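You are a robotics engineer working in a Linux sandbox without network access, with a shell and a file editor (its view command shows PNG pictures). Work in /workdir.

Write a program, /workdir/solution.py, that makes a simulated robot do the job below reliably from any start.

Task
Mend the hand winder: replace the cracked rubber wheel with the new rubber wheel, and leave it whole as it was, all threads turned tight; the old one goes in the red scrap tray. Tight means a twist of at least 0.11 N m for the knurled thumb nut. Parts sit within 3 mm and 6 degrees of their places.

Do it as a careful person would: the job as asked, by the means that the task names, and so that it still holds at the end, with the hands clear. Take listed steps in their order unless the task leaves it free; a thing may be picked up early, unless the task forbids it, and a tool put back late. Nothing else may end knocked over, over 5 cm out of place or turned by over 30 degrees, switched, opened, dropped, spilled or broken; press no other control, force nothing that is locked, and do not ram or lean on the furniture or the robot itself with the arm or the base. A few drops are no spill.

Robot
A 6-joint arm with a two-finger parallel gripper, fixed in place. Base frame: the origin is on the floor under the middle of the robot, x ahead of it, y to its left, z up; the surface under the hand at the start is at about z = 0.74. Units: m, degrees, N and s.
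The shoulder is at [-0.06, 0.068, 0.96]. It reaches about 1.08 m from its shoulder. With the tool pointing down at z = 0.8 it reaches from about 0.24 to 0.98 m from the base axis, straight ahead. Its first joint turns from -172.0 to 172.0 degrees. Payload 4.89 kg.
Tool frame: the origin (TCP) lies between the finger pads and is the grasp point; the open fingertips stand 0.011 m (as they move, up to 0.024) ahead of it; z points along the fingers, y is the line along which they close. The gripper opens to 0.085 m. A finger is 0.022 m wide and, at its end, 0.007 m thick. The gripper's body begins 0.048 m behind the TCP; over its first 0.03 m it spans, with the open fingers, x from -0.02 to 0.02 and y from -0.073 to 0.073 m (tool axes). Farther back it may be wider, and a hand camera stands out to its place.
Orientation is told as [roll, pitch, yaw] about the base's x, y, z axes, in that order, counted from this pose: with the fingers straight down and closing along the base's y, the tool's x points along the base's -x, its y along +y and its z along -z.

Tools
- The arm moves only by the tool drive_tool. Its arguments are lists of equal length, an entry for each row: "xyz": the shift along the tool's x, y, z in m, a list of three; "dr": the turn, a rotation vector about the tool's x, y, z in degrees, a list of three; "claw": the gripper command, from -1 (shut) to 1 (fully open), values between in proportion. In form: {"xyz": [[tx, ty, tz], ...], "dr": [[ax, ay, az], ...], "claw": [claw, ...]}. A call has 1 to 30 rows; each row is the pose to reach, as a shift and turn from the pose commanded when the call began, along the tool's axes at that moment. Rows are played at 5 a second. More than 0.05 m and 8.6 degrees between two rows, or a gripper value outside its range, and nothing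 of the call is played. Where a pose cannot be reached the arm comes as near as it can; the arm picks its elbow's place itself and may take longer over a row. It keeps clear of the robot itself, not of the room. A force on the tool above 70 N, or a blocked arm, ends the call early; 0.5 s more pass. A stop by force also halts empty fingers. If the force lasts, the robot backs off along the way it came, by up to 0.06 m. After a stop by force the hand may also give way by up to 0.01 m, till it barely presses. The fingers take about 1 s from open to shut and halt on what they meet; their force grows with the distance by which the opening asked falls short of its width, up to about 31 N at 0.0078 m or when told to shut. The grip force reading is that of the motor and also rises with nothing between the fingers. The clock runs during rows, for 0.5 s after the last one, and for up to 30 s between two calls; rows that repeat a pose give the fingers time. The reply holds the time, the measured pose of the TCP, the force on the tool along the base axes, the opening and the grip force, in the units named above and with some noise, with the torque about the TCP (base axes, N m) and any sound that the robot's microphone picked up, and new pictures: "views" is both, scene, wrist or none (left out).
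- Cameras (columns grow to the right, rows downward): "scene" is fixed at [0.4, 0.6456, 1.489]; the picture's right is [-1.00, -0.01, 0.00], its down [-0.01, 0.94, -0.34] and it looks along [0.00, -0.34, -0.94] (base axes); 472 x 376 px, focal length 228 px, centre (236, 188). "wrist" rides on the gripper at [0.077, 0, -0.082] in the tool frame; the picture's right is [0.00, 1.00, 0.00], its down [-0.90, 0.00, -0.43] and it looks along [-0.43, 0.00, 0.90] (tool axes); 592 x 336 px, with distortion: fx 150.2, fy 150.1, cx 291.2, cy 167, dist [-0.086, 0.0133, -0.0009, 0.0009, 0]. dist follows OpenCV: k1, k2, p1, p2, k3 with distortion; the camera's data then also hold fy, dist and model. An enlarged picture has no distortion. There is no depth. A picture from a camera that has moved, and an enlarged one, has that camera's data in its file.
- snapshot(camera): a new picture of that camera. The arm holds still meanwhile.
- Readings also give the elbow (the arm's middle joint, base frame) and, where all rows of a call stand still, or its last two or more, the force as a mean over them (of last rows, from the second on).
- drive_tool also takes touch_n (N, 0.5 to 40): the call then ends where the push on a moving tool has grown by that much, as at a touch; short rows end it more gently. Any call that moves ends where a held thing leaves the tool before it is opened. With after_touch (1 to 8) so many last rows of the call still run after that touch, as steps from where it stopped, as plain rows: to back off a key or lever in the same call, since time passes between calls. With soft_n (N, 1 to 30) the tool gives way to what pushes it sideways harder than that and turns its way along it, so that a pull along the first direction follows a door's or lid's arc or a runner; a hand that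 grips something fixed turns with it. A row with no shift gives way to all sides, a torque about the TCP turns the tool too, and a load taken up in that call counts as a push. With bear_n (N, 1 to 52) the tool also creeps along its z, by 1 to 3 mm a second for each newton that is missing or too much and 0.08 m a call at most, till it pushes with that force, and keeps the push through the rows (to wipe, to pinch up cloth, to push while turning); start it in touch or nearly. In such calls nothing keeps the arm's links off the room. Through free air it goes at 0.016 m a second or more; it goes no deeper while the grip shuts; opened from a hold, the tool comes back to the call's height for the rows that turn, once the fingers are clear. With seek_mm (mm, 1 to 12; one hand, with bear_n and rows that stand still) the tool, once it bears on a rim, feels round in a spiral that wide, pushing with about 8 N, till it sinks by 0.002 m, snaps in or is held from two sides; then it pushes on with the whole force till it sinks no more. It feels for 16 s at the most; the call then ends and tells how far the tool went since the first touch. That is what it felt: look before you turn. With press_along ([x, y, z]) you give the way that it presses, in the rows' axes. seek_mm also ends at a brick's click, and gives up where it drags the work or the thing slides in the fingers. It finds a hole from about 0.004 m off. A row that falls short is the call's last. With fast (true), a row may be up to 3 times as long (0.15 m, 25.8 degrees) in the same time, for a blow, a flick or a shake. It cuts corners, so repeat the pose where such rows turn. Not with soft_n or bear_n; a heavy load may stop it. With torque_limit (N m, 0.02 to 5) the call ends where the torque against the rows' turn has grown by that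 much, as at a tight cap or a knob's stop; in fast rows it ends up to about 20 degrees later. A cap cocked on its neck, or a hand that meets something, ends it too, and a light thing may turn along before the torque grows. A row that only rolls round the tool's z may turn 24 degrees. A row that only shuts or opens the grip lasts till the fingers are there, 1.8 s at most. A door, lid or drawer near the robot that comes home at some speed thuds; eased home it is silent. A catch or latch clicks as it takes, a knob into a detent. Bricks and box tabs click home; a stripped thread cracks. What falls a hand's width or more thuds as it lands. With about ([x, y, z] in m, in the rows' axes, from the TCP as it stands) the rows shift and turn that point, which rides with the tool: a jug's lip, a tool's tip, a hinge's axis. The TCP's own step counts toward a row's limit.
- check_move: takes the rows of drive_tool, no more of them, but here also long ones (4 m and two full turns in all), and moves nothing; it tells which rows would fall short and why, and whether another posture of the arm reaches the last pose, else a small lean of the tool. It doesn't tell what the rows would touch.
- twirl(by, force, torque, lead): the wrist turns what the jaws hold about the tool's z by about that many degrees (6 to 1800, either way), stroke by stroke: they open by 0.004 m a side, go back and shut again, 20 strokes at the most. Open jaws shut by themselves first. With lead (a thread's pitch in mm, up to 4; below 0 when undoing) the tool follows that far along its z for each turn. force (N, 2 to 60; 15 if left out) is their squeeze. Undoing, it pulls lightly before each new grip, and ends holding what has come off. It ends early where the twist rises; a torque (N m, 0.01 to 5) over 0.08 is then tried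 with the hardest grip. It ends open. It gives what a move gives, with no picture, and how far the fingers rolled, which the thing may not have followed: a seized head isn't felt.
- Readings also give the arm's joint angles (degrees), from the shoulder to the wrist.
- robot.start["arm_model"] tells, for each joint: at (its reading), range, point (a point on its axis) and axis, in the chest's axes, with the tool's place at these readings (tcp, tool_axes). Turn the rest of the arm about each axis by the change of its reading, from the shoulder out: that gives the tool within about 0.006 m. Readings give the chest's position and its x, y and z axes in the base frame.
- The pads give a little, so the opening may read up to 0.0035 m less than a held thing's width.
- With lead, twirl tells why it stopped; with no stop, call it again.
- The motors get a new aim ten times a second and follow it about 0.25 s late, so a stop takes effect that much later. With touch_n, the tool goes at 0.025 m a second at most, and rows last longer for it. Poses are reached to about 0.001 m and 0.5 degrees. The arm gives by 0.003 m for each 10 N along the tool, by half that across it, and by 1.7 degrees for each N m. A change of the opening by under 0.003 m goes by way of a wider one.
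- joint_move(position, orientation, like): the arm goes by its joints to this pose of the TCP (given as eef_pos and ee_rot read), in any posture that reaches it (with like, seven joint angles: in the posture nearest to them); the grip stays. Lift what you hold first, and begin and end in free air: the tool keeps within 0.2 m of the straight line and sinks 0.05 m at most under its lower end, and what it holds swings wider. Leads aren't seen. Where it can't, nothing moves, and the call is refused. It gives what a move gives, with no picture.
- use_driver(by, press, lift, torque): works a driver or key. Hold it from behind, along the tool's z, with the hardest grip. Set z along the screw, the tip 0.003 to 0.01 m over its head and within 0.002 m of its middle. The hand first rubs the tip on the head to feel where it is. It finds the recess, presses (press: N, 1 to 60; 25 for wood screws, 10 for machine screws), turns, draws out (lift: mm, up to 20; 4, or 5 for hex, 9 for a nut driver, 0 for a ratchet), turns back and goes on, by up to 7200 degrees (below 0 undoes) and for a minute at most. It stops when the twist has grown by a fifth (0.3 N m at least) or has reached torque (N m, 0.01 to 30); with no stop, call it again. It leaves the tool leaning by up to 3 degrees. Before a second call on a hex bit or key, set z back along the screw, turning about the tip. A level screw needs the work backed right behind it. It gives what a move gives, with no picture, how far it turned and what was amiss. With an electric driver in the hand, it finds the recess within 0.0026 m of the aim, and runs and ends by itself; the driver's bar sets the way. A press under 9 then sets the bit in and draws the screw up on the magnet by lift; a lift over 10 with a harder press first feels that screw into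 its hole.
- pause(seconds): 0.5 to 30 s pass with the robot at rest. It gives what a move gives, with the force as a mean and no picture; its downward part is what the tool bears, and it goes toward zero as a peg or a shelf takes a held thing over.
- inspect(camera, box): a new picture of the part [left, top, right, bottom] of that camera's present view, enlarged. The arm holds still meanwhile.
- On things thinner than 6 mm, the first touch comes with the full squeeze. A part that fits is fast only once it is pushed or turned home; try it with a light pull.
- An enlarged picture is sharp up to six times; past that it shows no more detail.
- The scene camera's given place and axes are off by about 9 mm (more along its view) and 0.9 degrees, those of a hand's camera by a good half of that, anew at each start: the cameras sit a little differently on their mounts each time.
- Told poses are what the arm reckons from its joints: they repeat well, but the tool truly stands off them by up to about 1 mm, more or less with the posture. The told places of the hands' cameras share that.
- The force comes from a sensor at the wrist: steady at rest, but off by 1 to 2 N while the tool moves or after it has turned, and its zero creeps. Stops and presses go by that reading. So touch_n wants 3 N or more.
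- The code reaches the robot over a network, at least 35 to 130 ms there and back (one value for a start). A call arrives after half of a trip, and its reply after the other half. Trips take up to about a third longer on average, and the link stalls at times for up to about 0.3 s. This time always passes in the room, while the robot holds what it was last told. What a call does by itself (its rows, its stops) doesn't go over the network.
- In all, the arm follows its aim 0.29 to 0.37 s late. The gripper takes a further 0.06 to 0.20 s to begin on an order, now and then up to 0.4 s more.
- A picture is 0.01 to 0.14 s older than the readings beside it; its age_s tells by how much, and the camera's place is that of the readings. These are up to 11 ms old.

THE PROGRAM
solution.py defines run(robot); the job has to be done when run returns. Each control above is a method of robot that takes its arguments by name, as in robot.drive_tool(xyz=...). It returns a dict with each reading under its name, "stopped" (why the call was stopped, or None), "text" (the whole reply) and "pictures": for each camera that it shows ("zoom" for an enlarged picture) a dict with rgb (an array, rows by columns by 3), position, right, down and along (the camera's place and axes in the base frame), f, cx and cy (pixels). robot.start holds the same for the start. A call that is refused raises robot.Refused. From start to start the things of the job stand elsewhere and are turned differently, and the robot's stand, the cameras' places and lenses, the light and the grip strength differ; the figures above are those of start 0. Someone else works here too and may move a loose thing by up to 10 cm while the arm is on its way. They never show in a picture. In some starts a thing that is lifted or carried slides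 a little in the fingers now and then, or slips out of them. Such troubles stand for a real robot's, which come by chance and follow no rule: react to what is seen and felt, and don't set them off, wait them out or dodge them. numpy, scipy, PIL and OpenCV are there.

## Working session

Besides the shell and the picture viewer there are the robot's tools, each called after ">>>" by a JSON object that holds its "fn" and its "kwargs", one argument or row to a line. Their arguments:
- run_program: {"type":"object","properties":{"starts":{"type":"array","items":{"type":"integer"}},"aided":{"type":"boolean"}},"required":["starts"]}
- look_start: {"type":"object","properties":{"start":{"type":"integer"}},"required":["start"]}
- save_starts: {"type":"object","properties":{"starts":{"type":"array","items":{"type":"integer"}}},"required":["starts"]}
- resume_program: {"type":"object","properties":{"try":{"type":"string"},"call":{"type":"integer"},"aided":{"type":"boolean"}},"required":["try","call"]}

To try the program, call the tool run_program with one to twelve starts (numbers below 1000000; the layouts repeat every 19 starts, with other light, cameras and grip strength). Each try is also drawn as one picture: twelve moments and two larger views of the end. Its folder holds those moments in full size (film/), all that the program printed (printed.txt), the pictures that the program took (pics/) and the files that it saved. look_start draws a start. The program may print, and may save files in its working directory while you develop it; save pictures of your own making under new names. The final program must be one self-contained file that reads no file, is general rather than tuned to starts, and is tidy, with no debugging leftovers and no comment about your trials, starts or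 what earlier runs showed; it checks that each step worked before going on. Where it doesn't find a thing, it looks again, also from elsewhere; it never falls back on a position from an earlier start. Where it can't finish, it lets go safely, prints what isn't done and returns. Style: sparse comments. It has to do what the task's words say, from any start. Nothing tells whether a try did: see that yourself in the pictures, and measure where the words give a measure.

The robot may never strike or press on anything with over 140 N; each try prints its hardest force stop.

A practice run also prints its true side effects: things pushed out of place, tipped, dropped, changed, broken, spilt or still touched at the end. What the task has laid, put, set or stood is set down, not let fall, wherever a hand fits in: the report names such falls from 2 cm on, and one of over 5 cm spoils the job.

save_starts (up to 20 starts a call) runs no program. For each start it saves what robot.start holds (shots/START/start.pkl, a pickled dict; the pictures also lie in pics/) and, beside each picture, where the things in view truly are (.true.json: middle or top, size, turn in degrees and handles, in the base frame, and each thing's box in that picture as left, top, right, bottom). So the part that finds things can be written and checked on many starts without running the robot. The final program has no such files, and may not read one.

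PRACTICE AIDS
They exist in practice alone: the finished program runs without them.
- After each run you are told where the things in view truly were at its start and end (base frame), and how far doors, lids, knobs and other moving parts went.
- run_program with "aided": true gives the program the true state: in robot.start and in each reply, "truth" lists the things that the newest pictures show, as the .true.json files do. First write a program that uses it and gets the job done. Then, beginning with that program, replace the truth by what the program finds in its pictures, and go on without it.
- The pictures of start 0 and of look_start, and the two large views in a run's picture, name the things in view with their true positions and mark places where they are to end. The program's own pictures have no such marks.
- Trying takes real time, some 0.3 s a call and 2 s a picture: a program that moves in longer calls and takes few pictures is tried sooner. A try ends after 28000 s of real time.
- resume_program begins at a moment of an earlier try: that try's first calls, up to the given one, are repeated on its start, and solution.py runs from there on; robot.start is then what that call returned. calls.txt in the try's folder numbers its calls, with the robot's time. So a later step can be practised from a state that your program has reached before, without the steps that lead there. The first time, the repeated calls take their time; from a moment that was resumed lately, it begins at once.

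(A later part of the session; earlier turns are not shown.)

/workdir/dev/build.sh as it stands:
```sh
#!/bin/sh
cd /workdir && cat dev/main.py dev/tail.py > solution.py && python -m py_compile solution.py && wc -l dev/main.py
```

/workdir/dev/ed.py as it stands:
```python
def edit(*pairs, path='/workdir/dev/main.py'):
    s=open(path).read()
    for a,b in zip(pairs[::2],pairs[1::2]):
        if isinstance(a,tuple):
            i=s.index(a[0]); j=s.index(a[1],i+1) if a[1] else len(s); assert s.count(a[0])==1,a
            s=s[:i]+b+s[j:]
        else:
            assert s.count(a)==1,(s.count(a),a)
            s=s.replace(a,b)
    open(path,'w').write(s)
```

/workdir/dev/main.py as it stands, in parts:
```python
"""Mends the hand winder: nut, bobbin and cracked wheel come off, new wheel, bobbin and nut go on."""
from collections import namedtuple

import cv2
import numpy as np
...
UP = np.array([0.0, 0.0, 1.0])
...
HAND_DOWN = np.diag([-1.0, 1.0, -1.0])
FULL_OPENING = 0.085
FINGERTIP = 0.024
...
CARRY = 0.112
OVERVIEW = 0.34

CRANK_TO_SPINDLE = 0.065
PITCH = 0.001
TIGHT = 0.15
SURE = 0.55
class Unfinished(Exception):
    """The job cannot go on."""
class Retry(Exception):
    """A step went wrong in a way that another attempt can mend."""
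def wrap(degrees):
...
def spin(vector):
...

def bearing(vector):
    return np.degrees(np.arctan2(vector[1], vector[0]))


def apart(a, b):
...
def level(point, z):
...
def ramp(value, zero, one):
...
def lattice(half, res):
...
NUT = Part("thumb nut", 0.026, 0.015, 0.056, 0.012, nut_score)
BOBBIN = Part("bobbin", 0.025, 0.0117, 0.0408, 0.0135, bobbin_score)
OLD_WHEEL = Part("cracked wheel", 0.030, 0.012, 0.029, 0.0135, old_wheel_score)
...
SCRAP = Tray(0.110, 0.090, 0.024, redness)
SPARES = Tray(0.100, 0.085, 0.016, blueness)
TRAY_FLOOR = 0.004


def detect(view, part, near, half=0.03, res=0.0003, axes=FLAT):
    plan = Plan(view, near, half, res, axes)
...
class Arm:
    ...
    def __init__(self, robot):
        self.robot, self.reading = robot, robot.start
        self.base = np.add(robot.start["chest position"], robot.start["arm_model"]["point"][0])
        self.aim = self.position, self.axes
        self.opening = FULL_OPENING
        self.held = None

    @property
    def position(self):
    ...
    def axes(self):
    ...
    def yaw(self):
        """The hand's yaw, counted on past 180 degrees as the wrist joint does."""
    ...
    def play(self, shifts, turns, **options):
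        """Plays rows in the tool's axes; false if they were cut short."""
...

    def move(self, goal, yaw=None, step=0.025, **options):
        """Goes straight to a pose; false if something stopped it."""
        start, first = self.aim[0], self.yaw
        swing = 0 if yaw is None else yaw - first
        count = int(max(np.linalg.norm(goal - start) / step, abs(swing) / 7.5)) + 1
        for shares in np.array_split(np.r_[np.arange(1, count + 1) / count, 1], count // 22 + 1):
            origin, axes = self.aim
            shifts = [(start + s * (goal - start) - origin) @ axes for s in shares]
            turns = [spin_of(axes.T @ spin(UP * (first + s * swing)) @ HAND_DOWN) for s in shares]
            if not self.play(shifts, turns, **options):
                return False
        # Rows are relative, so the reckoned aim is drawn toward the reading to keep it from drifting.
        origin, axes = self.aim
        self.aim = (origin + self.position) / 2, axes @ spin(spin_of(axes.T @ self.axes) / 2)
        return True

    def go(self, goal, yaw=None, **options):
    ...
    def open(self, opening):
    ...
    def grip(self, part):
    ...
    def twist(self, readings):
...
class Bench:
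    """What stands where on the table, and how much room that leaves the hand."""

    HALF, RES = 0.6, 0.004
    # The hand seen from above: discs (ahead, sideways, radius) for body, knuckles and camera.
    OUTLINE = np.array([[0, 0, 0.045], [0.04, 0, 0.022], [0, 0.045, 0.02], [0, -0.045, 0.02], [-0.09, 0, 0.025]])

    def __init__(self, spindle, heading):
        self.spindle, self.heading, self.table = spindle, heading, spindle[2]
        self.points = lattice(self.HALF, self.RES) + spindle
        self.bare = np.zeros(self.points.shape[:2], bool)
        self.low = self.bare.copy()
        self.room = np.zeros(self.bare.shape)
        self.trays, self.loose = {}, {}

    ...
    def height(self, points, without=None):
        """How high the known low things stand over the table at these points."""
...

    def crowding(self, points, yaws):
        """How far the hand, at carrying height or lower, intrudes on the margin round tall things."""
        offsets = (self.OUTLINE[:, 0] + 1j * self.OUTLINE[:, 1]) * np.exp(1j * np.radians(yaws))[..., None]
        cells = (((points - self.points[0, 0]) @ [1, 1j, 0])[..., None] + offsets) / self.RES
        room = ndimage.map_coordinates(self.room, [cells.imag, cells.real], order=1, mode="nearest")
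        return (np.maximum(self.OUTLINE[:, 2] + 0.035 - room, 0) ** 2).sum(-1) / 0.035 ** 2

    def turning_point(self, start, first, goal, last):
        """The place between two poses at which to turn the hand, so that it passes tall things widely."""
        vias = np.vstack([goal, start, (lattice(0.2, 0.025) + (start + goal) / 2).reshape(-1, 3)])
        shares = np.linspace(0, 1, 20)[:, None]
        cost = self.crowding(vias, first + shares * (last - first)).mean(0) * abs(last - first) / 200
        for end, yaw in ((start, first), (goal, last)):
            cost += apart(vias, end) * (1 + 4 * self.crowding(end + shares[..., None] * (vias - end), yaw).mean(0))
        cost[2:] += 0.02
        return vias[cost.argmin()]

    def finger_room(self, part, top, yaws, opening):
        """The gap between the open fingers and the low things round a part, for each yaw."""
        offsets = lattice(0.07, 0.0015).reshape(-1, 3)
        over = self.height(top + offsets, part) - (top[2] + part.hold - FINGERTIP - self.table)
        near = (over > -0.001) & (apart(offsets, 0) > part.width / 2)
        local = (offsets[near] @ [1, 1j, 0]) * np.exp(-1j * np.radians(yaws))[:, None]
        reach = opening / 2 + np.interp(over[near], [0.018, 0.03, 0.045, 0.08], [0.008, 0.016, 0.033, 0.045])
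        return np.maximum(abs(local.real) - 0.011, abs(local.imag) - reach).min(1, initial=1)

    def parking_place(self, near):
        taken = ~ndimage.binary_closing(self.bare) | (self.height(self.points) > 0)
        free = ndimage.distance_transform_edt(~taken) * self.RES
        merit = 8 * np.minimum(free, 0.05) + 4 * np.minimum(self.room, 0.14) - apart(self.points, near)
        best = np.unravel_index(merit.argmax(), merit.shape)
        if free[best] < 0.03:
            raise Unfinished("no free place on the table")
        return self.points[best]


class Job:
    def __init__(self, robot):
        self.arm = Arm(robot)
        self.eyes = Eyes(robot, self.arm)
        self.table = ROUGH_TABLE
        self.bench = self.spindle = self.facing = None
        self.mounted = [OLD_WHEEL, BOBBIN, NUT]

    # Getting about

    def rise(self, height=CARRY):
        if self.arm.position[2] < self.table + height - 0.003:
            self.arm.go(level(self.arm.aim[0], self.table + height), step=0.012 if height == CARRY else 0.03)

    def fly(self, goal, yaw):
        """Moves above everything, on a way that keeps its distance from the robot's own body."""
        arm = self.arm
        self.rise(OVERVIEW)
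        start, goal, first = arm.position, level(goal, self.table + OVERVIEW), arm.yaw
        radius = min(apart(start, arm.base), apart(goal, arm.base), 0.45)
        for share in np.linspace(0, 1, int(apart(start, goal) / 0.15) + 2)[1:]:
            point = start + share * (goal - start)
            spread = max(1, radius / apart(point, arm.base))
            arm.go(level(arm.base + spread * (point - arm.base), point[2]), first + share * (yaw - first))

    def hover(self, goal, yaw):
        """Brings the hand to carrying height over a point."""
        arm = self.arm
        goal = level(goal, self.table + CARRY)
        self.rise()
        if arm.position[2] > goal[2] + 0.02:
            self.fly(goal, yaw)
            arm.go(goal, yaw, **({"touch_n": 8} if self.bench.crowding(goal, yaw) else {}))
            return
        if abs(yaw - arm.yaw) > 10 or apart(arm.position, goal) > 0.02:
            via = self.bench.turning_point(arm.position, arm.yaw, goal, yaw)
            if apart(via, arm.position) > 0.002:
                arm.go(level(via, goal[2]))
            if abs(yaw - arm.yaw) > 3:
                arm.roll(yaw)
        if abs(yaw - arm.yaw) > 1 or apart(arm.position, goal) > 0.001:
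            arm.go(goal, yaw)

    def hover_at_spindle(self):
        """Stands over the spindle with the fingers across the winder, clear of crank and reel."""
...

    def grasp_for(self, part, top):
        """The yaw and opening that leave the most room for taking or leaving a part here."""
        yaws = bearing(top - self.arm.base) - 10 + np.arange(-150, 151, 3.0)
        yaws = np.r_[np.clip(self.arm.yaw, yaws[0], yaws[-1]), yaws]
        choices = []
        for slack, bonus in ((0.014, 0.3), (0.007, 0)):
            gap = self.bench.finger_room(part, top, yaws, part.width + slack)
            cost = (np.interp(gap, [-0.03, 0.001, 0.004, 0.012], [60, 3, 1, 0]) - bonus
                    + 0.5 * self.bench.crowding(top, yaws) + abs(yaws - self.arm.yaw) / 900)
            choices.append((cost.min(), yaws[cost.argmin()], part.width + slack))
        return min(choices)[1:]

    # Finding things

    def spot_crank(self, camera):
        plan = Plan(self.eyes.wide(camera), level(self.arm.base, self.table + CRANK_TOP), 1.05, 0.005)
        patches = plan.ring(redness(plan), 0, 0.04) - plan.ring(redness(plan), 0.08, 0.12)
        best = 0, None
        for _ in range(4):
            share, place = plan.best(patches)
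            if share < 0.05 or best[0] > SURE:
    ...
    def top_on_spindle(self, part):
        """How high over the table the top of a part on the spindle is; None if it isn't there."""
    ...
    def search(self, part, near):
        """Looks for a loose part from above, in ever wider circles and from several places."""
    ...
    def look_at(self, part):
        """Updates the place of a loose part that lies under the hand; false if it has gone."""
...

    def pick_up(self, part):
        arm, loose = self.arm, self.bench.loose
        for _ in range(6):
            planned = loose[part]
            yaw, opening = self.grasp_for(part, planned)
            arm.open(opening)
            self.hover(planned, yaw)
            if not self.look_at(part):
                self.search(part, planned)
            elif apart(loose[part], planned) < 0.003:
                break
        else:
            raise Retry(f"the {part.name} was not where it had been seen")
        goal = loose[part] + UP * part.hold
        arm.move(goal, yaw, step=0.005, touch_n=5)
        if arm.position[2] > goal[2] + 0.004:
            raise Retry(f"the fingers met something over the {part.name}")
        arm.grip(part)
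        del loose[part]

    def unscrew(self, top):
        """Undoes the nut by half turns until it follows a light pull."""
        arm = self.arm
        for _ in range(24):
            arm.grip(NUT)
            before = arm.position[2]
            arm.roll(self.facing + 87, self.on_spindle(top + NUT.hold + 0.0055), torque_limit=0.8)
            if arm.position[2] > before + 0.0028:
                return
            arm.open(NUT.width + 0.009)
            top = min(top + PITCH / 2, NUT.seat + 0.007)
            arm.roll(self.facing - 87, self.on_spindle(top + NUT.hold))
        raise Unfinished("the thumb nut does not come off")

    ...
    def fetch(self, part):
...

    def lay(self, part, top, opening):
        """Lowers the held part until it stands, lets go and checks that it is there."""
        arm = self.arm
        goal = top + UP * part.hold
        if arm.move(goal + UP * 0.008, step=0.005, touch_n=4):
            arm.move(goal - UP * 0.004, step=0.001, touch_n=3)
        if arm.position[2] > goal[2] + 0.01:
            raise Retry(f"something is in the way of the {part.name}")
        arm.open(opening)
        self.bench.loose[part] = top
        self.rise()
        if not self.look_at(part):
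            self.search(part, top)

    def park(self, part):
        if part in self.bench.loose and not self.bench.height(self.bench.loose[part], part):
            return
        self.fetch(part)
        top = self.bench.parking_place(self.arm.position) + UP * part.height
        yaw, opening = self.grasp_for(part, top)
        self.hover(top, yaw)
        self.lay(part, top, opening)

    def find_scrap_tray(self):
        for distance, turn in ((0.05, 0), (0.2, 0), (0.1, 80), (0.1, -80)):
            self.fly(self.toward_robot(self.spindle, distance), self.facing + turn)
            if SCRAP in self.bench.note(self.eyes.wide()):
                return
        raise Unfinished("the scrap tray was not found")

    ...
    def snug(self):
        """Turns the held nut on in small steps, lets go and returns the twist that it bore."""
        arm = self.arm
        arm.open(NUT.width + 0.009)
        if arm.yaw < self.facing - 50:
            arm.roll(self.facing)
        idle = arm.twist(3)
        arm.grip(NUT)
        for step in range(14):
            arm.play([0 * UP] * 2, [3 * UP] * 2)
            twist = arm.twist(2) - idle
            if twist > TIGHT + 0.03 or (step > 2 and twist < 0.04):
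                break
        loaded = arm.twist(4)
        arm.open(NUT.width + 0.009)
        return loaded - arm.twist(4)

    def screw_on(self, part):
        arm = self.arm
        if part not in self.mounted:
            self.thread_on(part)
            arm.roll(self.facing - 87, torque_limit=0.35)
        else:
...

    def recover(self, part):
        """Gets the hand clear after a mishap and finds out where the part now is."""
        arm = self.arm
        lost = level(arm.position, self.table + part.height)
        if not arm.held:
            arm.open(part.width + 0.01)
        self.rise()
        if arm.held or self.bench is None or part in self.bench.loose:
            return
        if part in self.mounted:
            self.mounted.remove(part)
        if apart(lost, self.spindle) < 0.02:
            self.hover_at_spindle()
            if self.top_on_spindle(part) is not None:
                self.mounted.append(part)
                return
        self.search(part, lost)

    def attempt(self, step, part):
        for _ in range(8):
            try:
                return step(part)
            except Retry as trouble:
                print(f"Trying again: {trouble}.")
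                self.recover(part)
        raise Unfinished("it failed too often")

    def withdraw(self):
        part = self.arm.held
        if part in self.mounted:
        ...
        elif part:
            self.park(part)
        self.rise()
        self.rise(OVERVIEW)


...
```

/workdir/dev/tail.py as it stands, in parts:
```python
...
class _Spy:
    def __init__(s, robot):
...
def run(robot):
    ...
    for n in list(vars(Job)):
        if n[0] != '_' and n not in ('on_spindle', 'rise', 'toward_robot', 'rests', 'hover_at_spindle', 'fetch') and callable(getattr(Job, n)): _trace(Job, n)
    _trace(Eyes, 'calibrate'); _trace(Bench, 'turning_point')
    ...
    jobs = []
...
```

```bash
cd /workdir && python - <<'E'
import sys; sys.path.insert(0,'dev')
from ed import edit
edit(
'''OVERVIEW = 0.34
''','''OVERVIEW = 0.34

REACH_ALOFT = 0.80
LEAN = 14
''',
'''CRANK_TO_SPINDLE = 0.065''','''CRANK_TO_SPINDLE = 0.065''',
'''def bearing(vector):''','''def hand_axes(yaw, lean):
    return spin(UP * yaw) @ spin([0, lean, 0]) @ HAND_DOWN


def bearing(vector):''',
'''    def move(self, goal, yaw=None, step=0.025, **options):
        """Goes straight to a pose; false if something stopped it."""
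        start, first = self.aim[0], self.yaw
        swing = 0 if yaw is None else yaw - first
        count = int(max(np.linalg.norm(goal - start) / step, abs(swing) / 7.5)) + 1
''','''    def move(self, goal, yaw=None, step=0.025, **options):
        """Goes straight to a pose; false if something stopped it."""
        start, first = self.aim[0], np.array([self.yaw, self.reading["ee_rot"][1]])
        swing = [self.yaw if yaw is None else yaw, self.lean] - first
        count = int(max(np.linalg.norm(goal - start) / step, np.linalg.norm(swing) / 7.5)) + 1
''',
'''spin(UP * (first + s * swing)) @ HAND_DOWN)''','''hand_axes(*(first + s * swing)))''',
'''        self.opening = FULL_OPENING
        self.held = None
''','''        self.opening = FULL_OPENING
        self.lean = 0
        self.held = None
''',
('    # The hand seen from above','    def __init__(self, spindle'),'''    # Body, back, knuckles and camera of the hand as balls: ahead, sideways, up, radius.
    HAND = np.array([[0, 0, 0.11, 0.045], [0.04, 0, 0.1, 0.022], [0, 0.05, 0.08, 0.02], [0, -0.05, 0.08, 0.02],
                     [-0.085, 0, 0.1, 0.025]])

''',
('    def crowding(','    def turning_point'),'''    def crowding(self, points, yaws, lean=0):
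        """How far the hand, at carrying height or lower, intrudes on the margin round tall things."""
        outline = self.HAND[:, :3] @ spin([0, lean, 0]).T @ [1, 1j, 0]
        offsets = outline * np.exp(1j * np.radians(yaws))[..., None]
        cells = (((points - self.points[0, 0]) @ [1, 1j, 0])[..., None] + offsets) / self.RES
        room = ndimage.map_coordinates(self.room, [cells.imag, cells.real], order=1, mode="nearest")
        return (np.maximum(self.HAND[:, 3] + 0.035 - room, 0) ** 2).sum(-1) / 0.035 ** 2

''',
('    def finger_room(','    def parking_place'),'''    def finger_room(self, part, top, yaws, lean, opening):
        """The gap between the open fingers and the low things round a part, for each yaw."""
        offsets = lattice(0.07, 0.0015).reshape(-1, 3)
        over = self.height(top + offsets, part) - (top[2] + part.hold - FINGERTIP - self.table)
        near = (over > -0.001) & (apart(offsets, 0) > part.width / 2)
        local = (offsets[near] @ [1, 1j, 0]) * np.exp(-1j * np.radians(yaws))[:, None]
        slant = np.tan(np.radians(lean)) * over[near] / 2
        breadth = np.interp(over[near], [0.03, 0.05], [0.011, 0.02]) + abs(slant)
        reach = opening / 2 + np.interp(over[near], [0.018, 0.03, 0.045, 0.08], [0.008, 0.016, 0.033, 0.045])
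        return np.maximum(abs(local.real - slant) - breadth, abs(local.imag) - reach).min(1, initial=1)

''',
('    def rise(self','    def hover(self'),'''    def rise(self, height=CARRY):
        """Draws the hand back along its own axis and sets it upright."""
        arm = self.arm
        climb = self.table + CARRY - arm.aim[0][2]
        if arm.lean:
            back = -arm.axes[:, 2]
            arm.go(arm.aim[0] + back * climb / back[2], step=0.012)
            arm.lean = 0
            arm.go(arm.aim[0] + level(back, 0) * CARRY)
        elif climb > 0.003:
            arm.go(arm.aim[0] + UP * climb, step=0.012)
        if height > CARRY and arm.position[2] < self.table + height - 0.01:
            arm.go(self.in_reach(level(arm.position, self.table + height), 0), step=0.03)

    def in_reach(self, point, least):
        radius = apart(point, self.arm.base)
        return level(self.arm.base + (point - self.arm.base) * np.clip(radius, least, REACH_ALOFT) / radius, point[2])

    def fly(self, goal, yaw):
        """Moves above everything, on a way that keeps its distance from the robot's own body."""
        arm = self.arm
        self.rise(OVERVIEW)
        start, goal, first = arm.position, level(goal, self.table + OVERVIEW), arm.yaw
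        least = min(apart(start, arm.base), apart(goal, arm.base), 0.45)
        for share in np.linspace(0, 1, int(apart(start, goal) / 0.15) + 2)[1:]:
            arm.go(self.in_reach(start + share * (goal - start), least), first + share * (yaw - first))

''',
('    def grasp_for(','    # Finding things'),'''    def approach(self, top, grasp):
        """Brings the hand to carrying height, pointing at the top of a part."""
        back = -hand_axes(grasp.yaw, grasp.lean)[:, 2]
        goal = top + back * (self.table + CARRY - top[2]) / back[2]
        self.hover(goal + back * CARRY, grasp.yaw)
        if grasp.lean:
            self.arm.lean = grasp.lean
            self.arm.go(goal, touch_n=8)

    def grasp_for(self, part, top, leans=(0,)):
        """The grasp that leaves the most room for taking or leaving a part here."""
        yaws = bearing(top - self.arm.base) - 10 + np.arange(-150, 151, 3.0)
        yaws = np.r_[np.clip(self.arm.yaw, yaws[0], yaws[-1]), yaws]
        choices = []
        for lean, (slack, bonus) in product(leans, ((0.014, 0.3), (0.007, 0))):
            gap = self.bench.finger_room(part, top, yaws, lean, part.width + slack)
            cost = (np.interp(gap, [-0.03, 0, 0.001, 0.004, 0.012], [90, 8, 3, 1, 0]) - bonus + abs(lean) / LEAN
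                    + 0.5 * self.bench.crowding(top, yaws, lean) + abs(yaws - self.arm.yaw) / 900)
            for place, failed in self.blocked:
                if apart(place, top) < 0.01 and failed.lean == lean:
                    cost += 8 * ramp(abs(wrap(yaws - failed.yaw)), 45, 10)
            choices.append((cost.min(), Grasp(yaws[cost.argmin()], lean, part.width + slack)))
        return min(choices)[1]

''',
'''from collections import namedtuple
''','''from collections import namedtuple
from itertools import product
''',
'''TRAY_FLOOR = 0.004
''','''TRAY_FLOOR = 0.004

Grasp = namedtuple("Grasp", "yaw lean opening")
''',
'''        self.mounted = [OLD_WHEEL, BOBBIN, NUT]
''','''        self.mounted = [OLD_WHEEL, BOBBIN, NUT]
        self.blocked = []
''',
('    def pick_up(','    def unscrew'),'''    def grip_point(self, part, top):
        back = -hand_axes(self.arm.yaw, self.arm.lean)[:, 2]
        return top + back * part.hold + UP * 0.001 * abs(self.arm.lean) / LEAN

    def pick_up(self, part):
        arm, loose = self.arm, self.bench.loose
        for _ in range(6):
            planned = loose[part]
            grasp = self.grasp_for(part, planned, (0, LEAN, -LEAN))
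            arm.open(grasp.opening)
            self.blocked.append((planned, grasp))
            self.approach(planned, grasp)
            self.blocked.pop()
            if not self.look_at(part):
                self.search(part, planned)
            elif apart(loose[part], planned) < 0.003:
                break
        else:
            raise Retry(f"the {part.name} was not where it had been seen")
        goal = self.grip_point(part, loose[part])
        arm.move(goal, grasp.yaw, step=0.005, touch_n=5)
        if arm.position[2] > goal[2] + 0.004:
            self.blocked.append((planned, grasp))
            raise Retry(f"the fingers met something over the {part.name}")
        arm.grip(part)
        del loose[part]
        # A part taken at a slant is set down in the open and taken again upright.
        if grasp.lean:
            self.set_aside(part, grasp.lean)
            self.pick_up(part)

''',
('    def lay(self','    def find_scrap_tray'),'''    def lay(self, part, top, opening):
        """Lowers the held part until it stands, lets go and checks that it is there."""
        arm = self.arm
        goal = self.grip_point(part, top)
        if arm.move(goal + UP * 0.008, step=0.005, touch_n=4):
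            arm.move(goal - UP * 0.004, step=0.001, touch_n=3)
        if arm.position[2] > goal[2] + 0.01:
            raise Retry(f"something is in the way of the {part.name}")
        arm.open(opening)
        self.bench.loose[part] = top
        self.rise()
        if not self.look_at(part):
            self.search(part, top)

    def set_aside(self, part, lean=0):
        top = self.bench.parking_place(self.arm.position) + UP * part.height
        grasp = self.grasp_for(part, top, [lean])
        self.approach(top, grasp)
        self.lay(part, top, grasp.opening)

    def park(self, part):
        if part not in self.bench.loose or self.bench.height(self.bench.loose[part], part):
            self.fetch(part)
            self.set_aside(part)

''',
'''            yaw, opening = self.grasp_for(part, top)
            self.hover(top, yaw)
            if SCRAP''','''            grasp = self.grasp_for(part, top)
            self.approach(top, grasp)
            if SCRAP''',
'''self.lay(part, top, opening)
        raise''','''self.lay(part, top, grasp.opening)
        raise''',
('        idle = arm.twist(3)','    def screw_on'),'''        idle = arm.twist(3)
        arm.grip(NUT)
        twists = [idle]
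        for step in range(14):
            arm.play([0 * UP] * 2, [3 * UP] * 2)
            twists.append(arm.reading["ft_torque"][2])
            loaded = np.mean(twists[-2:])
            if loaded - idle > TIGHT + 0.025 or twists[-1] - idle > 1.6 * TIGHT or (step > 3 and loaded - idle < 0.04):
                break
        arm.open(NUT.width + 0.009)
        return max(loaded, twists[-1] - 0.04) - arm.twist(4)

''',
('    def recover(self','    def withdraw'),'''    def recover(self, part):
        """Gets the hand clear after a mishap and finds out where the part now is."""
        arm = self.arm
        lost = level(self.spindle if part in self.mounted and self.bench else arm.position, self.table + part.height)
        if not arm.held or part in self.mounted:
            arm.open(part.width + 0.01)
        self.rise()
        if arm.held or self.bench is None or part in self.bench.loose:
            return
        if part in self.mounted:
            self.mounted.remove(part)
        if apart(lost, self.spindle) < 0.02:
            self.hover_at_spindle()
            if self.top_on_spindle(part) is not None:
                self.mounted.append(part)
                return
        self.search(part, lost)

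    def attempt(self, step, part):
        for count in range(10):
            try:
                if count:
                    self.recover(part)
                return step(part)
            except Retry as trouble:
                print(f"Trying again: {trouble}.")
        raise Unfinished("it failed too often")

''',
'''            self.park(part)
        self.rise()
''','''            self.park(part)
''')
edit("('on_spindle', 'rise',","('on_spindle', 'in_reach', 'grip_point', 'rise',",path='dev/tail.py')
E
sh dev/build.sh
```

```text
964 dev/main.py
```

>>> {"fn": "run_program", "kwargs": {
  "starts": [60,61,69,70,71,72,73,74,75,65,63,67]
}}

```text
start 60: the program ran to its end; ended at 551 s after 300 calls; force stops 0; side effects: none; picture: runs/013_start60/film.png
truly, at the start (base frame, m): new rubber wheel middle [0.38, 0.353, 0.746], turned -57.0 degrees; brass bobbin middle [0.584, 0.667, 0.775], turned 0.0 degrees; knurled thumb nut middle [0.584, 0.667, 0.788], turned 0.0 degrees; red scrap tray top [0.714, 0.532, 0.744], turned 180.0 degrees; green pattern dial middle [0.263, 0.585, 0.896], turned to -60.0 degrees (shut -60.0, open 60.0); cream lifter lever middle [0.138, 0.626, 0.893], turned to 0.0 degrees (shut 0.0, open 55.0); blue spares tray middle [0.419, 0.532, 0.748], turned 0.0 degrees; winder crank middle [0.516, 0.667, 0.764], turned to 0.0 degrees (shut 0.0, open 360.0)
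truly, at the end (base frame, m): new rubber wheel middle [0.584, 0.667, 0.763], turned 85.0 degrees; brass bobbin middle [0.584, 0.667, 0.775], turned 1.0 degrees; knurled thumb nut middle [0.584, 0.667, 0.789], turned 95.0 degrees; cracked rubber wheel middle [0.718, 0.534, 0.75], turned -59.0 degrees; red scrap tray top [0.714, 0.532, 0.744], turned 180.0 degrees; winder reel middle [0.65, 0.681, 0.779], turned 180.0 degrees; winder crank middle [0.516, 0.667, 0.764], turned to 0.0 degrees (shut 0.0, open 360.0); winder leaflet middle [0.61, 0.855, 0.873], turned 6.0 degrees; green pattern dial middle [0.263, 0.585, 0.896], turned to -60.0 degrees (shut -60.0, open 60.0); blue spares tray middle [0.419, 0.532, 0.748], turned 0.0 degrees; red scrap tray middle [0.714, 0.532, 0.752], turned 0.0 degrees
truly, parts that move: green pattern dial turns from -60 (shut) to 60 (open) degrees: -60 at the start, -60 to -60 on the way, -60 at the end; cream lifter lever turns from 0 (shut) to 55 (open) degrees: 0 at the start, 0 to 0 on the way, 0 at the end; winder crank turns from 0 (shut) to 360 (open) degrees: 0 at the start, 0 to 0 on the way, 0 at the end; spare machine foot holder slides from 0 (shut) to 9 (open) mm: 0 at the start, 0 to 0 on the way, 0 at the end
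Trying again: the new wheel left the fingers.
The winder is mended.

start 61: the program ran to its end; ended at 538 s after 281 calls; force stops 0; side effects: none; picture: runs/013_start61/film.png
truly, at the start (base frame, m): new rubber wheel middle [0.459, 0.42, 0.746], turned -160.0 degrees; brass bobbin middle [0.534, 0.617, 0.775], turned 0.0 degrees; knurled thumb nut middle [0.534, 0.617, 0.788], turned 0.0 degrees; cracked rubber wheel middle [0.534, 0.617, 0.763], turned 0.0 degrees; red scrap tray top [0.664, 0.482, 0.744], turned 180.0 degrees; green pattern dial middle [0.213, 0.535, 0.896], turned to -60.0 degrees (shut -60.0, open 60.0); blue spares tray middle [0.369, 0.482, 0.748], turned 0.0 degrees; winder crank middle [0.466, 0.617, 0.764], turned to 0.0 degrees (shut 0.0, open 360.0); cream lifter lever middle [0.088, 0.576, 0.893], turned to 0.0 degrees (shut 0.0, open 55.0); red scrap tray middle [0.664, 0.482, 0.752], turned 0.0 degrees; winder reel middle [0.6, 0.631, 0.779], turned 180.0 degrees
truly, at the end (base frame, m): new rubber wheel middle [0.534, 0.617, 0.763], turned -101.0 degrees; brass bobbin middle [0.534, 0.617, 0.775], turned 0.0 degrees; knurled thumb nut middle [0.534, 0.617, 0.789], turned 102.0 degrees; cracked rubber wheel middle [0.668, 0.482, 0.75], turned -59.0 degrees; red scrap tray top [0.664, 0.482, 0.744], turned 180.0 degrees; winder leaflet middle [0.515, 0.767, 0.873], turned 0.0 degrees; winder reel middle [0.6, 0.631, 0.779], turned 180.0 degrees; winder crank middle [0.466, 0.617, 0.764], turned to 0.0 degrees (shut 0.0, open 360.0); green pattern dial middle [0.213, 0.535, 0.896], turned to -60.0 degrees (shut -60.0, open 60.0); red scrap tray middle [0.664, 0.482, 0.752], turned 0.0 degrees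; blue spares tray middle [0.369, 0.482, 0.748], turned 0.0 degrees
truly, parts that move: green pattern dial turns from -60 (shut) to 60 (open) degrees: -60 at the start, -60 to -60 on the way, -60 at the end; winder crank turns from 0 (shut) to 360 (open) degrees: 0 at the start, 0 to 0 on the way, 0 at the end; cream lifter lever turns from 0 (shut) to 55 (open) degrees: 0 at the start, 0 to 0 on the way, 0 at the end
The winder is mended.

start 69: the program ran to its end; ended at 508 s after 250 calls; force stops 0; side effects: none; picture: runs/013_start69/film.png
truly, at the start (base frame, m): new rubber wheel middle [0.629, 0.114, 0.746], turned 91.0 degrees; knurled thumb nut middle [0.767, -0.184, 0.788], turned -90.0 degrees; red scrap tray top [0.654, -0.198, 0.744], turned -170.0 degrees; green pattern dial middle [0.685, 0.138, 0.896], turned to -60.0 degrees (shut -60.0, open 60.0); red scrap tray middle [0.654, -0.198, 0.752], turned 10.0 degrees; blue spares tray middle [0.632, -0.018, 0.748], turned -90.0 degrees; winder crank middle [0.767, -0.116, 0.764], turned to 0.0 degrees (shut 0.0, open 360.0); winder reel middle [0.781, -0.249, 0.779], turned 90.0 degrees
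truly, at the end (base frame, m): brass bobbin middle [0.767, -0.184, 0.775], turned -90.0 degrees; knurled thumb nut middle [0.68, -0.298, 0.747], turned -173.0 degrees; cracked rubber wheel middle [0.657, -0.201, 0.75], turned -90.0 degrees; red scrap tray top [0.654, -0.198, 0.744], turned -170.0 degrees; winder reel middle [0.781, -0.249, 0.779], turned 90.0 degrees; red scrap tray middle [0.654, -0.198, 0.752], turned 10.0 degrees; winder crank middle [0.767, -0.116, 0.764], turned to 0.0 degrees (shut 0.0, open 360.0); winder leaflet middle [0.946, -0.163, 0.873], turned -87.0 degrees; blue spares tray middle [0.632, -0.018, 0.748], turned -90.0 degrees
truly, parts that move: green pattern dial turns from -60 (shut) to 60 (open) degrees: -60 at the start, -60 to -60 on the way, -60 at the end; winder crank turns from 0 (shut) to 360 (open) degrees: 0 at the start, 0 to 0 on the way, 0 at the end; cream lifter lever turns from 0 (shut) to 55 (open) degrees: 0 at the start, 0 to 0 on the way, 0 at the end; red trip lever slides from 0 (shut) to 36 (open) mm: 0 at the start, 0 to 0 on the way, 0 at the end
Trying again: the fingers met something over the new wheel.
Trying again: the fingers met something over the new wheel.
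Trying again: the thumb nut did not go onto the spindle.
Trying again: the thumb nut did not go onto the spindle.
Trying again: the thumb nut did not go onto the spindle.
Trying again: the thumb nut did not go onto the spindle.
Trying again: the thumb nut did not go onto the spindle.
Trying again: the thumb nut did not go onto the spindle.
Trying again: the thumb nut did not go onto the spindle.
Trying again: the thumb nut did not go onto the spindle.
Trying again: the thumb nut did not go onto the spindle.
Trying again: the thumb nut did not go onto the spindle.
Stopped: it failed too often. Not done: turn the thumb nut tight.

start 70: the program ran to its end; ended at 519 s after 288 calls; force stops 0; side effects: none; picture: runs/013_start70/film.png
truly, at the start (base frame, m): new rubber wheel middle [0.404, 0.392, 0.746], turned -110.0 degrees; brass bobbin middle [0.584, 0.667, 0.775], turned 0.0 degrees; knurled thumb nut middle [0.584, 0.667, 0.788], turned 0.0 degrees; cracked rubber wheel middle [0.584, 0.667, 0.763], turned 0.0 degrees; red scrap tray top [0.714, 0.532, 0.744], turned 180.0 degrees
truly, at the end (base frame, m): new rubber wheel middle [0.584, 0.667, 0.763], turned -53.0 degrees; brass bobbin middle [0.584, 0.667, 0.775], turned 10.0 degrees; knurled thumb nut middle [0.584, 0.667, 0.789], turned 99.0 degrees; cracked rubber wheel middle [0.715, 0.533, 0.75], turned -58.0 degrees; red scrap tray top [0.714, 0.532, 0.744], turned 180.0 degrees; winder reel middle [0.65, 0.681, 0.779], turned 180.0 degrees; winder crank middle [0.516, 0.667, 0.764], turned to 0.0 degrees (shut 0.0, open 360.0); winder leaflet middle [0.538, 0.859, 0.873], turned -1.0 degrees; green pattern dial middle [0.263, 0.585, 0.896], turned to -60.0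 degrees (shut -60.0, open 60.0); blue spares tray middle [0.419, 0.532, 0.748], turned 0.0 degrees; red scrap tray middle [0.714, 0.532, 0.752], turned 0.0 degrees
truly, parts that move: green pattern dial turns from -60 (shut) to 60 (open) degrees: -60 at the start, -60 to -60 on the way, -60 at the end; winder crank turns from 0 (shut) to 360 (open) degrees: 0 at the start, 0 to 0 on the way, 0 at the end; cream lifter lever turns from 0 (shut) to 55 (open) degrees: 0 at the start, 0 to 0 on the way, 0 at the end
The winder is mended.

start 71: the program ran to its end; ended at 521 s after 285 calls; force stops 0; side effects: none; picture: runs/013_start71/film.png
truly, at the start (base frame, m): new rubber wheel middle [0.439, 0.551, 0.746], turned -161.0 degrees; red scrap tray top [0.614, 0.582, 0.744], turned 180.0 degrees; green pattern dial middle [0.163, 0.635, 0.896], turned to -60.0 degrees (shut -60.0, open 60.0); cream lifter lever middle [0.038, 0.676, 0.893], turned to 0.0 degrees (shut 0.0, open 55.0); spare machine foot holder middle [-0.032, 0.703, 0.854], slid to 0.0 (shut 0.0, open 0.009); blue spares tray middle [0.319, 0.582, 0.748], turned 0.0 degrees
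truly, at the end (base frame, m): new rubber wheel middle [0.484, 0.717, 0.763], turned -100.0 degrees; brass bobbin middle [0.484, 0.717, 0.775], turned 0.0 degrees; knurled thumb nut middle [0.484, 0.717, 0.789], turned 97.0 degrees; cracked rubber wheel middle [0.616, 0.584, 0.75], turned -61.0 degrees; red scrap tray top [0.614, 0.582, 0.744], turned -180.0 degrees; winder reel middle [0.55, 0.731, 0.779], turned -180.0 degrees; winder crank middle [0.416, 0.717, 0.764], turned to 0.0 degrees (shut 0.0, open 360.0); winder leaflet middle [0.468, 0.895, 0.873], turned -8.0 degrees; green pattern dial middle [0.163, 0.635, 0.896], turned to -60.0 degrees (shut -60.0, open 60.0); red scrap tray middle [0.614, 0.582, 0.752], turned 0.0 degrees; blue spares tray middle [0.319, 0.582, 0.748], turned 0.0 degrees
truly, parts that move: green pattern dial turns from -60 (shut) to 60 (open) degrees: -60 at the start, -60 to -60 on the way, -60 at the end; cream lifter lever turns from 0 (shut) to 55 (open) degrees: 0 at the start, 0 to 0 on the way, 0 at the end; spare machine foot holder slides from 0 (shut) to 9 (open) mm: 0 at the start, 0 to 0 on the way, 0 at the end; winder crank turns from 0 (shut) to 360 (open) degrees: 0 at the start, 0 to 0 on the way, 0 at the end
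The winder is mended.

start 72: the program ran to its end; ended at 513 s after 287 calls; force stops 0; side effects: none; picture: runs/013_start72/film.png
truly, at the start (base frame, m): new rubber wheel middle [0.533, 0.639, 0.746], turned 126.0 degrees; brass bobbin middle [0.534, 0.717, 0.775], turned 0.0 degrees; knurled thumb nut middle [0.534, 0.717, 0.788], turned 0.0 degrees; cracked rubber wheel middle [0.534, 0.717, 0.763], turned 0.0 degrees; red scrap tray top [0.664, 0.582, 0.744], turned 180.0 degrees; red scrap tray middle [0.664, 0.582, 0.752], turned 0.0 degrees; blue spares tray middle [0.369, 0.582, 0.748], turned 0.0 degrees; green pattern dial middle [0.213, 0.635, 0.896], turned to -60.0 degrees (shut -60.0, open 60.0)
truly, at the end (base frame, m): new rubber wheel middle [0.534, 0.717, 0.763], turned -156.0 degrees; brass bobbin middle [0.534, 0.717, 0.775], turned 0.0 degrees; knurled thumb nut middle [0.534, 0.717, 0.788], turned 95.0 degrees; cracked rubber wheel middle [0.67, 0.585, 0.75], turned -61.0 degrees; red scrap tray top [0.664, 0.582, 0.744], turned 180.0 degrees; winder crank middle [0.466, 0.717, 0.764], turned to 0.0 degrees (shut 0.0, open 360.0); winder reel middle [0.6, 0.731, 0.779], turned 180.0 degrees; winder leaflet middle [0.488, 0.885, 0.873], turned -2.0 degrees; green pattern dial middle [0.213, 0.635, 0.896], turned to -60.0 degrees (shut -60.0, open 60.0); blue spares tray middle [0.369, 0.582, 0.748], turned 0.0 degrees; red scrap tray middle [0.664, 0.582, 0.752], turned 0.0 degrees
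truly, parts that move: green pattern dial turns from -60 (shut) to 60 (open) degrees: -60 at the start, -60 to -60 on the way, -60 at the end; winder crank turns from 0 (shut) to 360 (open) degrees: 0 at the start, 0 to 0 on the way, 0 at the end; cream lifter lever turns from 0 (shut) to 55 (open) degrees: 0 at the start, 0 to 0 on the way, 0 at the end
The winder is mended.

start 73: the program ran to its end; ended at 559 s after 291 calls; force stops 0; side effects: none; picture: runs/013_start73/film.png
truly, at the start (base frame, m): new rubber wheel middle [0.458, 0.503, 0.746], turned 115.0 degrees; knurled thumb nut middle [0.434, 0.667, 0.788], turned 0.0 degrees; red scrap tray top [0.564, 0.532, 0.744], turned 180.0 degrees; cream lifter lever middle [-0.012, 0.626, 0.893], turned to 0.0 degrees (shut 0.0, open 55.0); green pattern dial middle [0.113, 0.585, 0.896], turned to -60.0 degrees (shut -60.0, open 60.0); red trip lever middle [-0.106, 0.683, 0.872], slid to 0.0 (shut 0.0, open 0.036)
truly, at the end (base frame, m): new rubber wheel middle [0.434, 0.667, 0.763], turned 174.0 degrees; brass bobbin middle [0.434, 0.667, 0.775], turned 89.0 degrees; knurled thumb nut middle [0.434, 0.667, 0.789], turned 102.0 degrees; cracked rubber wheel middle [0.568, 0.533, 0.75], turned -60.0 degrees; red scrap tray top [0.564, 0.532, 0.744], turned 180.0 degrees; winder reel middle [0.5, 0.681, 0.779], turned 180.0 degrees; winder leaflet middle [0.406, 0.863, 0.873], turned 0.0 degrees; winder crank middle [0.366, 0.667, 0.764], turned to 0.0 degrees (shut 0.0, open 360.0); green pattern dial middle [0.113, 0.585, 0.896], turned to -60.0 degrees (shut -60.0, open 60.0); red scrap tray middle [0.564, 0.532, 0.752], turned 0.0 degrees; blue spares tray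 middle [0.269, 0.532, 0.748], turned 0.0 degrees
truly, parts that move: cream lifter lever turns from 0 (shut) to 55 (open) degrees: 0 at the start, 0 to 0 on the way, 0 at the end; green pattern dial turns from -60 (shut) to 60 (open) degrees: -60 at the start, -60 to -60 on the way, -60 at the end; red trip lever slides from 0 (shut) to 36 (open) mm: 0 at the start, 0 to 0 on the way, 0 at the end; spare machine foot holder slides from 0 (shut) to 9 (open) mm: 0 at the start, 0 to 0 on the way, 0 at the end; winder crank turns from 0 (shut) to 360 (open) degrees: 0 at the start, 0 to 0 on the way, 0 at the end
Trying again: the fingers missed the bobbin.
The winder is mended.

start 74: the program ran to its end; ended at 521 s after 287 calls; force stops 0; side effects: none; picture: runs/013_start74/film.png
truly, at the start (base frame, m): new rubber wheel middle [0.31, 0.678, 0.746], turned 86.0 degrees; brass bobbin middle [0.334, 0.617, 0.775], turned 0.0 degrees; knurled thumb nut middle [0.334, 0.617, 0.788], turned 0.0 degrees; cracked rubber wheel middle [0.334, 0.617, 0.763], turned 0.0 degrees; red scrap tray top [0.464, 0.482, 0.744], turned 180.0 degrees; red scrap tray middle [0.464, 0.482, 0.752], turned 0.0 degrees; winder reel middle [0.4, 0.631, 0.779], turned 180.0 degrees; winder crank middle [0.266, 0.617, 0.764], turned to 0.0 degrees (shut 0.0, open 360.0); blue spares tray middle [0.169, 0.482, 0.748], turned 0.0 degrees
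truly, at the end (base frame, m): new rubber wheel middle [0.334, 0.617, 0.763], turned 0.0 degrees; brass bobbin middle [0.334, 0.617, 0.775], turned 0.0 degrees; knurled thumb nut middle [0.334, 0.617, 0.788], turned -87.0 degrees; cracked rubber wheel middle [0.469, 0.482, 0.75], turned -60.0 degrees; red scrap tray top [0.464, 0.482, 0.744], turned 180.0 degrees; winder reel middle [0.4, 0.631, 0.779], turned 180.0 degrees; winder crank middle [0.266, 0.617, 0.764], turned to 0.0 degrees (shut 0.0, open 360.0); winder leaflet middle [0.338, 0.824, 0.873], turned 1.0 degrees; green pattern dial middle [0.013, 0.535, 0.896], turned to -60.0 degrees (shut -60.0, open 60.0); red scrap tray middle [0.464, 0.482, 0.752], turned 0.0 degrees; blue spares tray middle [0.169, 0.482, 0.748], turned 0.0 degrees
truly, parts that move: winder crank turns from 0 (shut) to 360 (open) degrees: 0 at the start, 0 to 0 on the way, 0 at the end; green pattern dial turns from -60 (shut) to 60 (open) degrees: -60 at the start, -60 to -60 on the way, -60 at the end; cream lifter lever turns from 0 (shut) to 55 (open) degrees: 0 at the start, 0 to 0 on the way, 0 at the end
The winder is mended.

start 75: the program ran to its end; ended at 556 s after 321 calls; force stops 0; side effects: none; picture: runs/013_start75/film.png
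truly, at the start (base frame, m): red scrap tray top [0.438, 0.49, 0.744], turned 2.0 degrees; cream lifter lever middle [0.038, 0.576, 0.893], turned to 0.0 degrees (shut 0.0, open 55.0); green pattern dial middle [0.163, 0.535, 0.896], turned to -60.0 degrees (shut -60.0, open 60.0); blue spares tray middle [0.319, 0.482, 0.748], turned 0.0 degrees; winder crank middle [0.416, 0.617, 0.764], turned to 0.0 degrees (shut 0.0, open 360.0)
truly, at the end (base frame, m): new rubber wheel middle [0.484, 0.617, 0.763], turned 82.0 degrees; brass bobbin middle [0.484, 0.617, 0.775], turned -123.0 degrees; knurled thumb nut middle [0.484, 0.617, 0.789], turned -76.0 degrees; cracked rubber wheel middle [0.437, 0.492, 0.75], turned -54.0 degrees; red scrap tray top [0.438, 0.49, 0.744], turned 2.0 degrees; winder reel middle [0.55, 0.631, 0.779], turned -180.0 degrees; winder leaflet middle [0.511, 0.807, 0.873], turned -4.0 degrees; winder crank middle [0.416, 0.617, 0.764], turned to 0.0 degrees (shut 0.0, open 360.0); red scrap tray middle [0.438, 0.49, 0.752], turned -178.0 degrees; green pattern dial middle [0.163, 0.535, 0.896], turned to -60.0 degrees (shut -60.0, open 60.0); blue spares tray middle [0.319, 0.482, 0.748], turned 0.0 degrees
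truly, parts that move: cream lifter lever turns from 0 (shut) to 55 (open) degrees: 0 at the start, 0 to 0 on the way, 0 at the end; green pattern dial turns from -60 (shut) to 60 (open) degrees: -60 at the start, -60 to -60 on the way, -60 at the end; winder crank turns from 0 (shut) to 360 (open) degrees: 0 at the start, 0 to 0 on the way, 0 at the end
Trying again: the fingers missed the bobbin.
The winder is mended.

start 65: the program ran to its end; ended at 554 s after 304 calls; force stops 0; side effects: none; picture: runs/013_start65/film.png
truly, at the start (base frame, m): new rubber wheel middle [0.103, 0.678, 0.746], turned 140.0 degrees; knurled thumb nut middle [0.284, 0.667, 0.788], turned 0.0 degrees; cracked rubber wheel middle [0.284, 0.667, 0.763], turned 0.0 degrees; red scrap tray top [0.414, 0.532, 0.744], turned 180.0 degrees; green pattern dial middle [-0.037, 0.585, 0.896], turned to -60.0 degrees (shut -60.0, open 60.0); blue spares tray middle [0.119, 0.532, 0.748], turned 0.0 degrees; winder crank middle [0.216, 0.667, 0.764], turned to 0.0 degrees (shut 0.0, open 360.0); red scrap tray middle [0.414, 0.532, 0.752], turned 0.0 degrees
truly, at the end (base frame, m): new rubber wheel middle [0.284, 0.667, 0.763], turned -160.0 degrees; brass bobbin middle [0.284, 0.667, 0.775], turned 0.0 degrees; knurled thumb nut middle [0.284, 0.667, 0.789], turned 101.0 degrees; cracked rubber wheel middle [0.416, 0.534, 0.75], turned -60.0 degrees; red scrap tray top [0.413, 0.532, 0.744], turned 180.0 degrees; winder reel middle [0.35, 0.681, 0.779], turned -180.0 degrees; winder crank middle [0.216, 0.667, 0.764], turned to 0.0 degrees (shut 0.0, open 360.0); winder leaflet middle [0.231, 0.872, 0.873], turned 0.0 degrees; green pattern dial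 middle [-0.037, 0.585, 0.896], turned to -60.0 degrees (shut -60.0, open 60.0); red scrap tray middle [0.413, 0.532, 0.752], turned 0.0 degrees; blue spares tray middle [0.119, 0.532, 0.748], turned 0.0 degrees
truly, parts that move: green pattern dial turns from -60 (shut) to 60 (open) degrees: -60 at the start, -60 to -60 on the way, -60 at the end; winder crank turns from 0 (shut) to 360 (open) degrees: 0 at the start, 0 to 0 on the way, 0 at the end; cream lifter lever turns from 0 (shut) to 55 (open) degrees: 0 at the start, 0 to 0 on the way, 0 at the end
The winder is mended.

start 63: the program ran to its end; ended at 523 s after 284 calls; force stops 0; side effects: none; picture: runs/013_start63/film.png
truly, at the start (base frame, m): new rubber wheel middle [0.28, 0.614, 0.748], turned -86.0 degrees; brass bobbin middle [0.434, 0.617, 0.775], turned 0.0 degrees; knurled thumb nut middle [0.434, 0.617, 0.788], turned 0.0 degrees; cracked rubber wheel middle [0.434, 0.617, 0.763], turned 0.0 degrees; red scrap tray top [0.445, 0.491, 0.744], turned -122.0 degrees; green pattern dial middle [0.113, 0.535, 0.896], turned to -60.0 degrees (shut -60.0, open 60.0); blue spares tray middle [0.269, 0.482, 0.748], turned 0.0 degrees; red scrap tray middle [0.445, 0.491, 0.752], turned 58.0 degrees; winder crank middle [0.366, 0.617, 0.764], turned to 0.0 degrees (shut 0.0, open 360.0); winder reel middle [0.5, 0.631, 0.779], turned 180.0 degrees
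truly, at the end (base frame, m): new rubber wheel middle [0.434, 0.617, 0.763], turned -74.0 degrees; brass bobbin middle [0.434, 0.617, 0.775], turned -13.0 degrees; knurled thumb nut middle [0.434, 0.617, 0.789], turned 103.0 degrees; cracked rubber wheel middle [0.446, 0.491, 0.75], turned 0.0 degrees; red scrap tray top [0.445, 0.491, 0.744], turned -122.0 degrees; winder reel middle [0.5, 0.631, 0.779], turned 180.0 degrees; winder leaflet middle [0.383, 0.793, 0.873], turned -4.0 degrees; winder crank middle [0.366, 0.617, 0.764], turned to -0.0 degrees (shut 0.0, open 360.0); red scrap tray middle [0.445, 0.491, 0.752], turned 58.0 degrees; green pattern dial middle [0.113, 0.535, 0.896], turned to -60.0 degrees (shut -60.0, open 60.0); blue spares tray middle [0.269, 0.482, 0.748], turned 0.0 degrees
truly, parts that move: green pattern dial turns from -60 (shut) to 60 (open) degrees: -60 at the start, -60 to -60 on the way, -60 at the end; winder crank turns from 0 (shut) to 360 (open) degrees: 0 at the start, 0 to 0 on the way, -0 at the end; cream lifter lever turns from 0 (shut) to 55 (open) degrees: 0 at the start, 0 to 0 on the way, 0 at the end
The winder is mended.

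start 67: the program ran to its end; ended at 564 s after 321 calls; force stops 0; side effects: none; picture: runs/013_start67/film.png
truly, at the start (base frame, m): new rubber wheel middle [0.299, 0.563, 0.746], turned -149.0 degrees; knurled thumb nut middle [0.434, 0.617, 0.788], turned 0.0 degrees; red scrap tray top [0.564, 0.482, 0.744], turned 180.0 degrees; green pattern dial middle [0.113, 0.535, 0.896], turned to -60.0 degrees (shut -60.0, open 60.0); blue spares tray middle [0.269, 0.482, 0.748], turned 0.0 degrees; cream lifter lever middle [-0.012, 0.576, 0.893], turned to 0.0 degrees (shut 0.0, open 55.0); winder crank middle [0.366, 0.617, 0.764], turned to 0.0 degrees (shut 0.0, open 360.0); winder reel middle [0.5, 0.631, 0.779], turned -180.0 degrees; winder leaflet middle [0.444, 0.805, 0.873], turned -6.0 degrees; red scrap tray middle [0.564, 0.482, 0.752], turned 0.0 degrees
truly, at the end (base frame, m): new rubber wheel middle [0.434, 0.617, 0.763], turned 163.0 degrees; brass bobbin middle [0.434, 0.617, 0.775], turned 0.0 degrees; knurled thumb nut middle [0.434, 0.617, 0.789], turned -81.0 degrees; cracked rubber wheel middle [0.565, 0.483, 0.75], turned -60.0 degrees; red scrap tray top [0.564, 0.482, 0.744], turned -180.0 degrees; winder reel middle [0.5, 0.631, 0.779], turned -180.0 degrees; winder leaflet middle [0.444, 0.805, 0.873], turned -6.0 degrees; winder crank middle [0.366, 0.617, 0.764], turned to 0.0 degrees (shut 0.0, open 360.0); green pattern dial middle [0.113, 0.535, 0.896], turned to -60.0 degrees (shut -60.0, open 60.0); red scrap tray middle [0.564, 0.482, 0.752], turned 0.0 degrees; blue spares tray middle [0.269, 0.482, 0.748], turned 0.0 degrees
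truly, parts that move: green pattern dial turns from -60 (shut) to 60 (open) degrees: -60 at the start, -60 to -60 on the way, -60 at the end; cream lifter lever turns from 0 (shut) to 55 (open) degrees: 0 at the start, 0 to 0 on the way, 0 at the end; winder crank turns from 0 (shut) to 360 (open) degrees: 0 at the start, 0 to 0 on the way, 0 at the end
The winder is mended.
```

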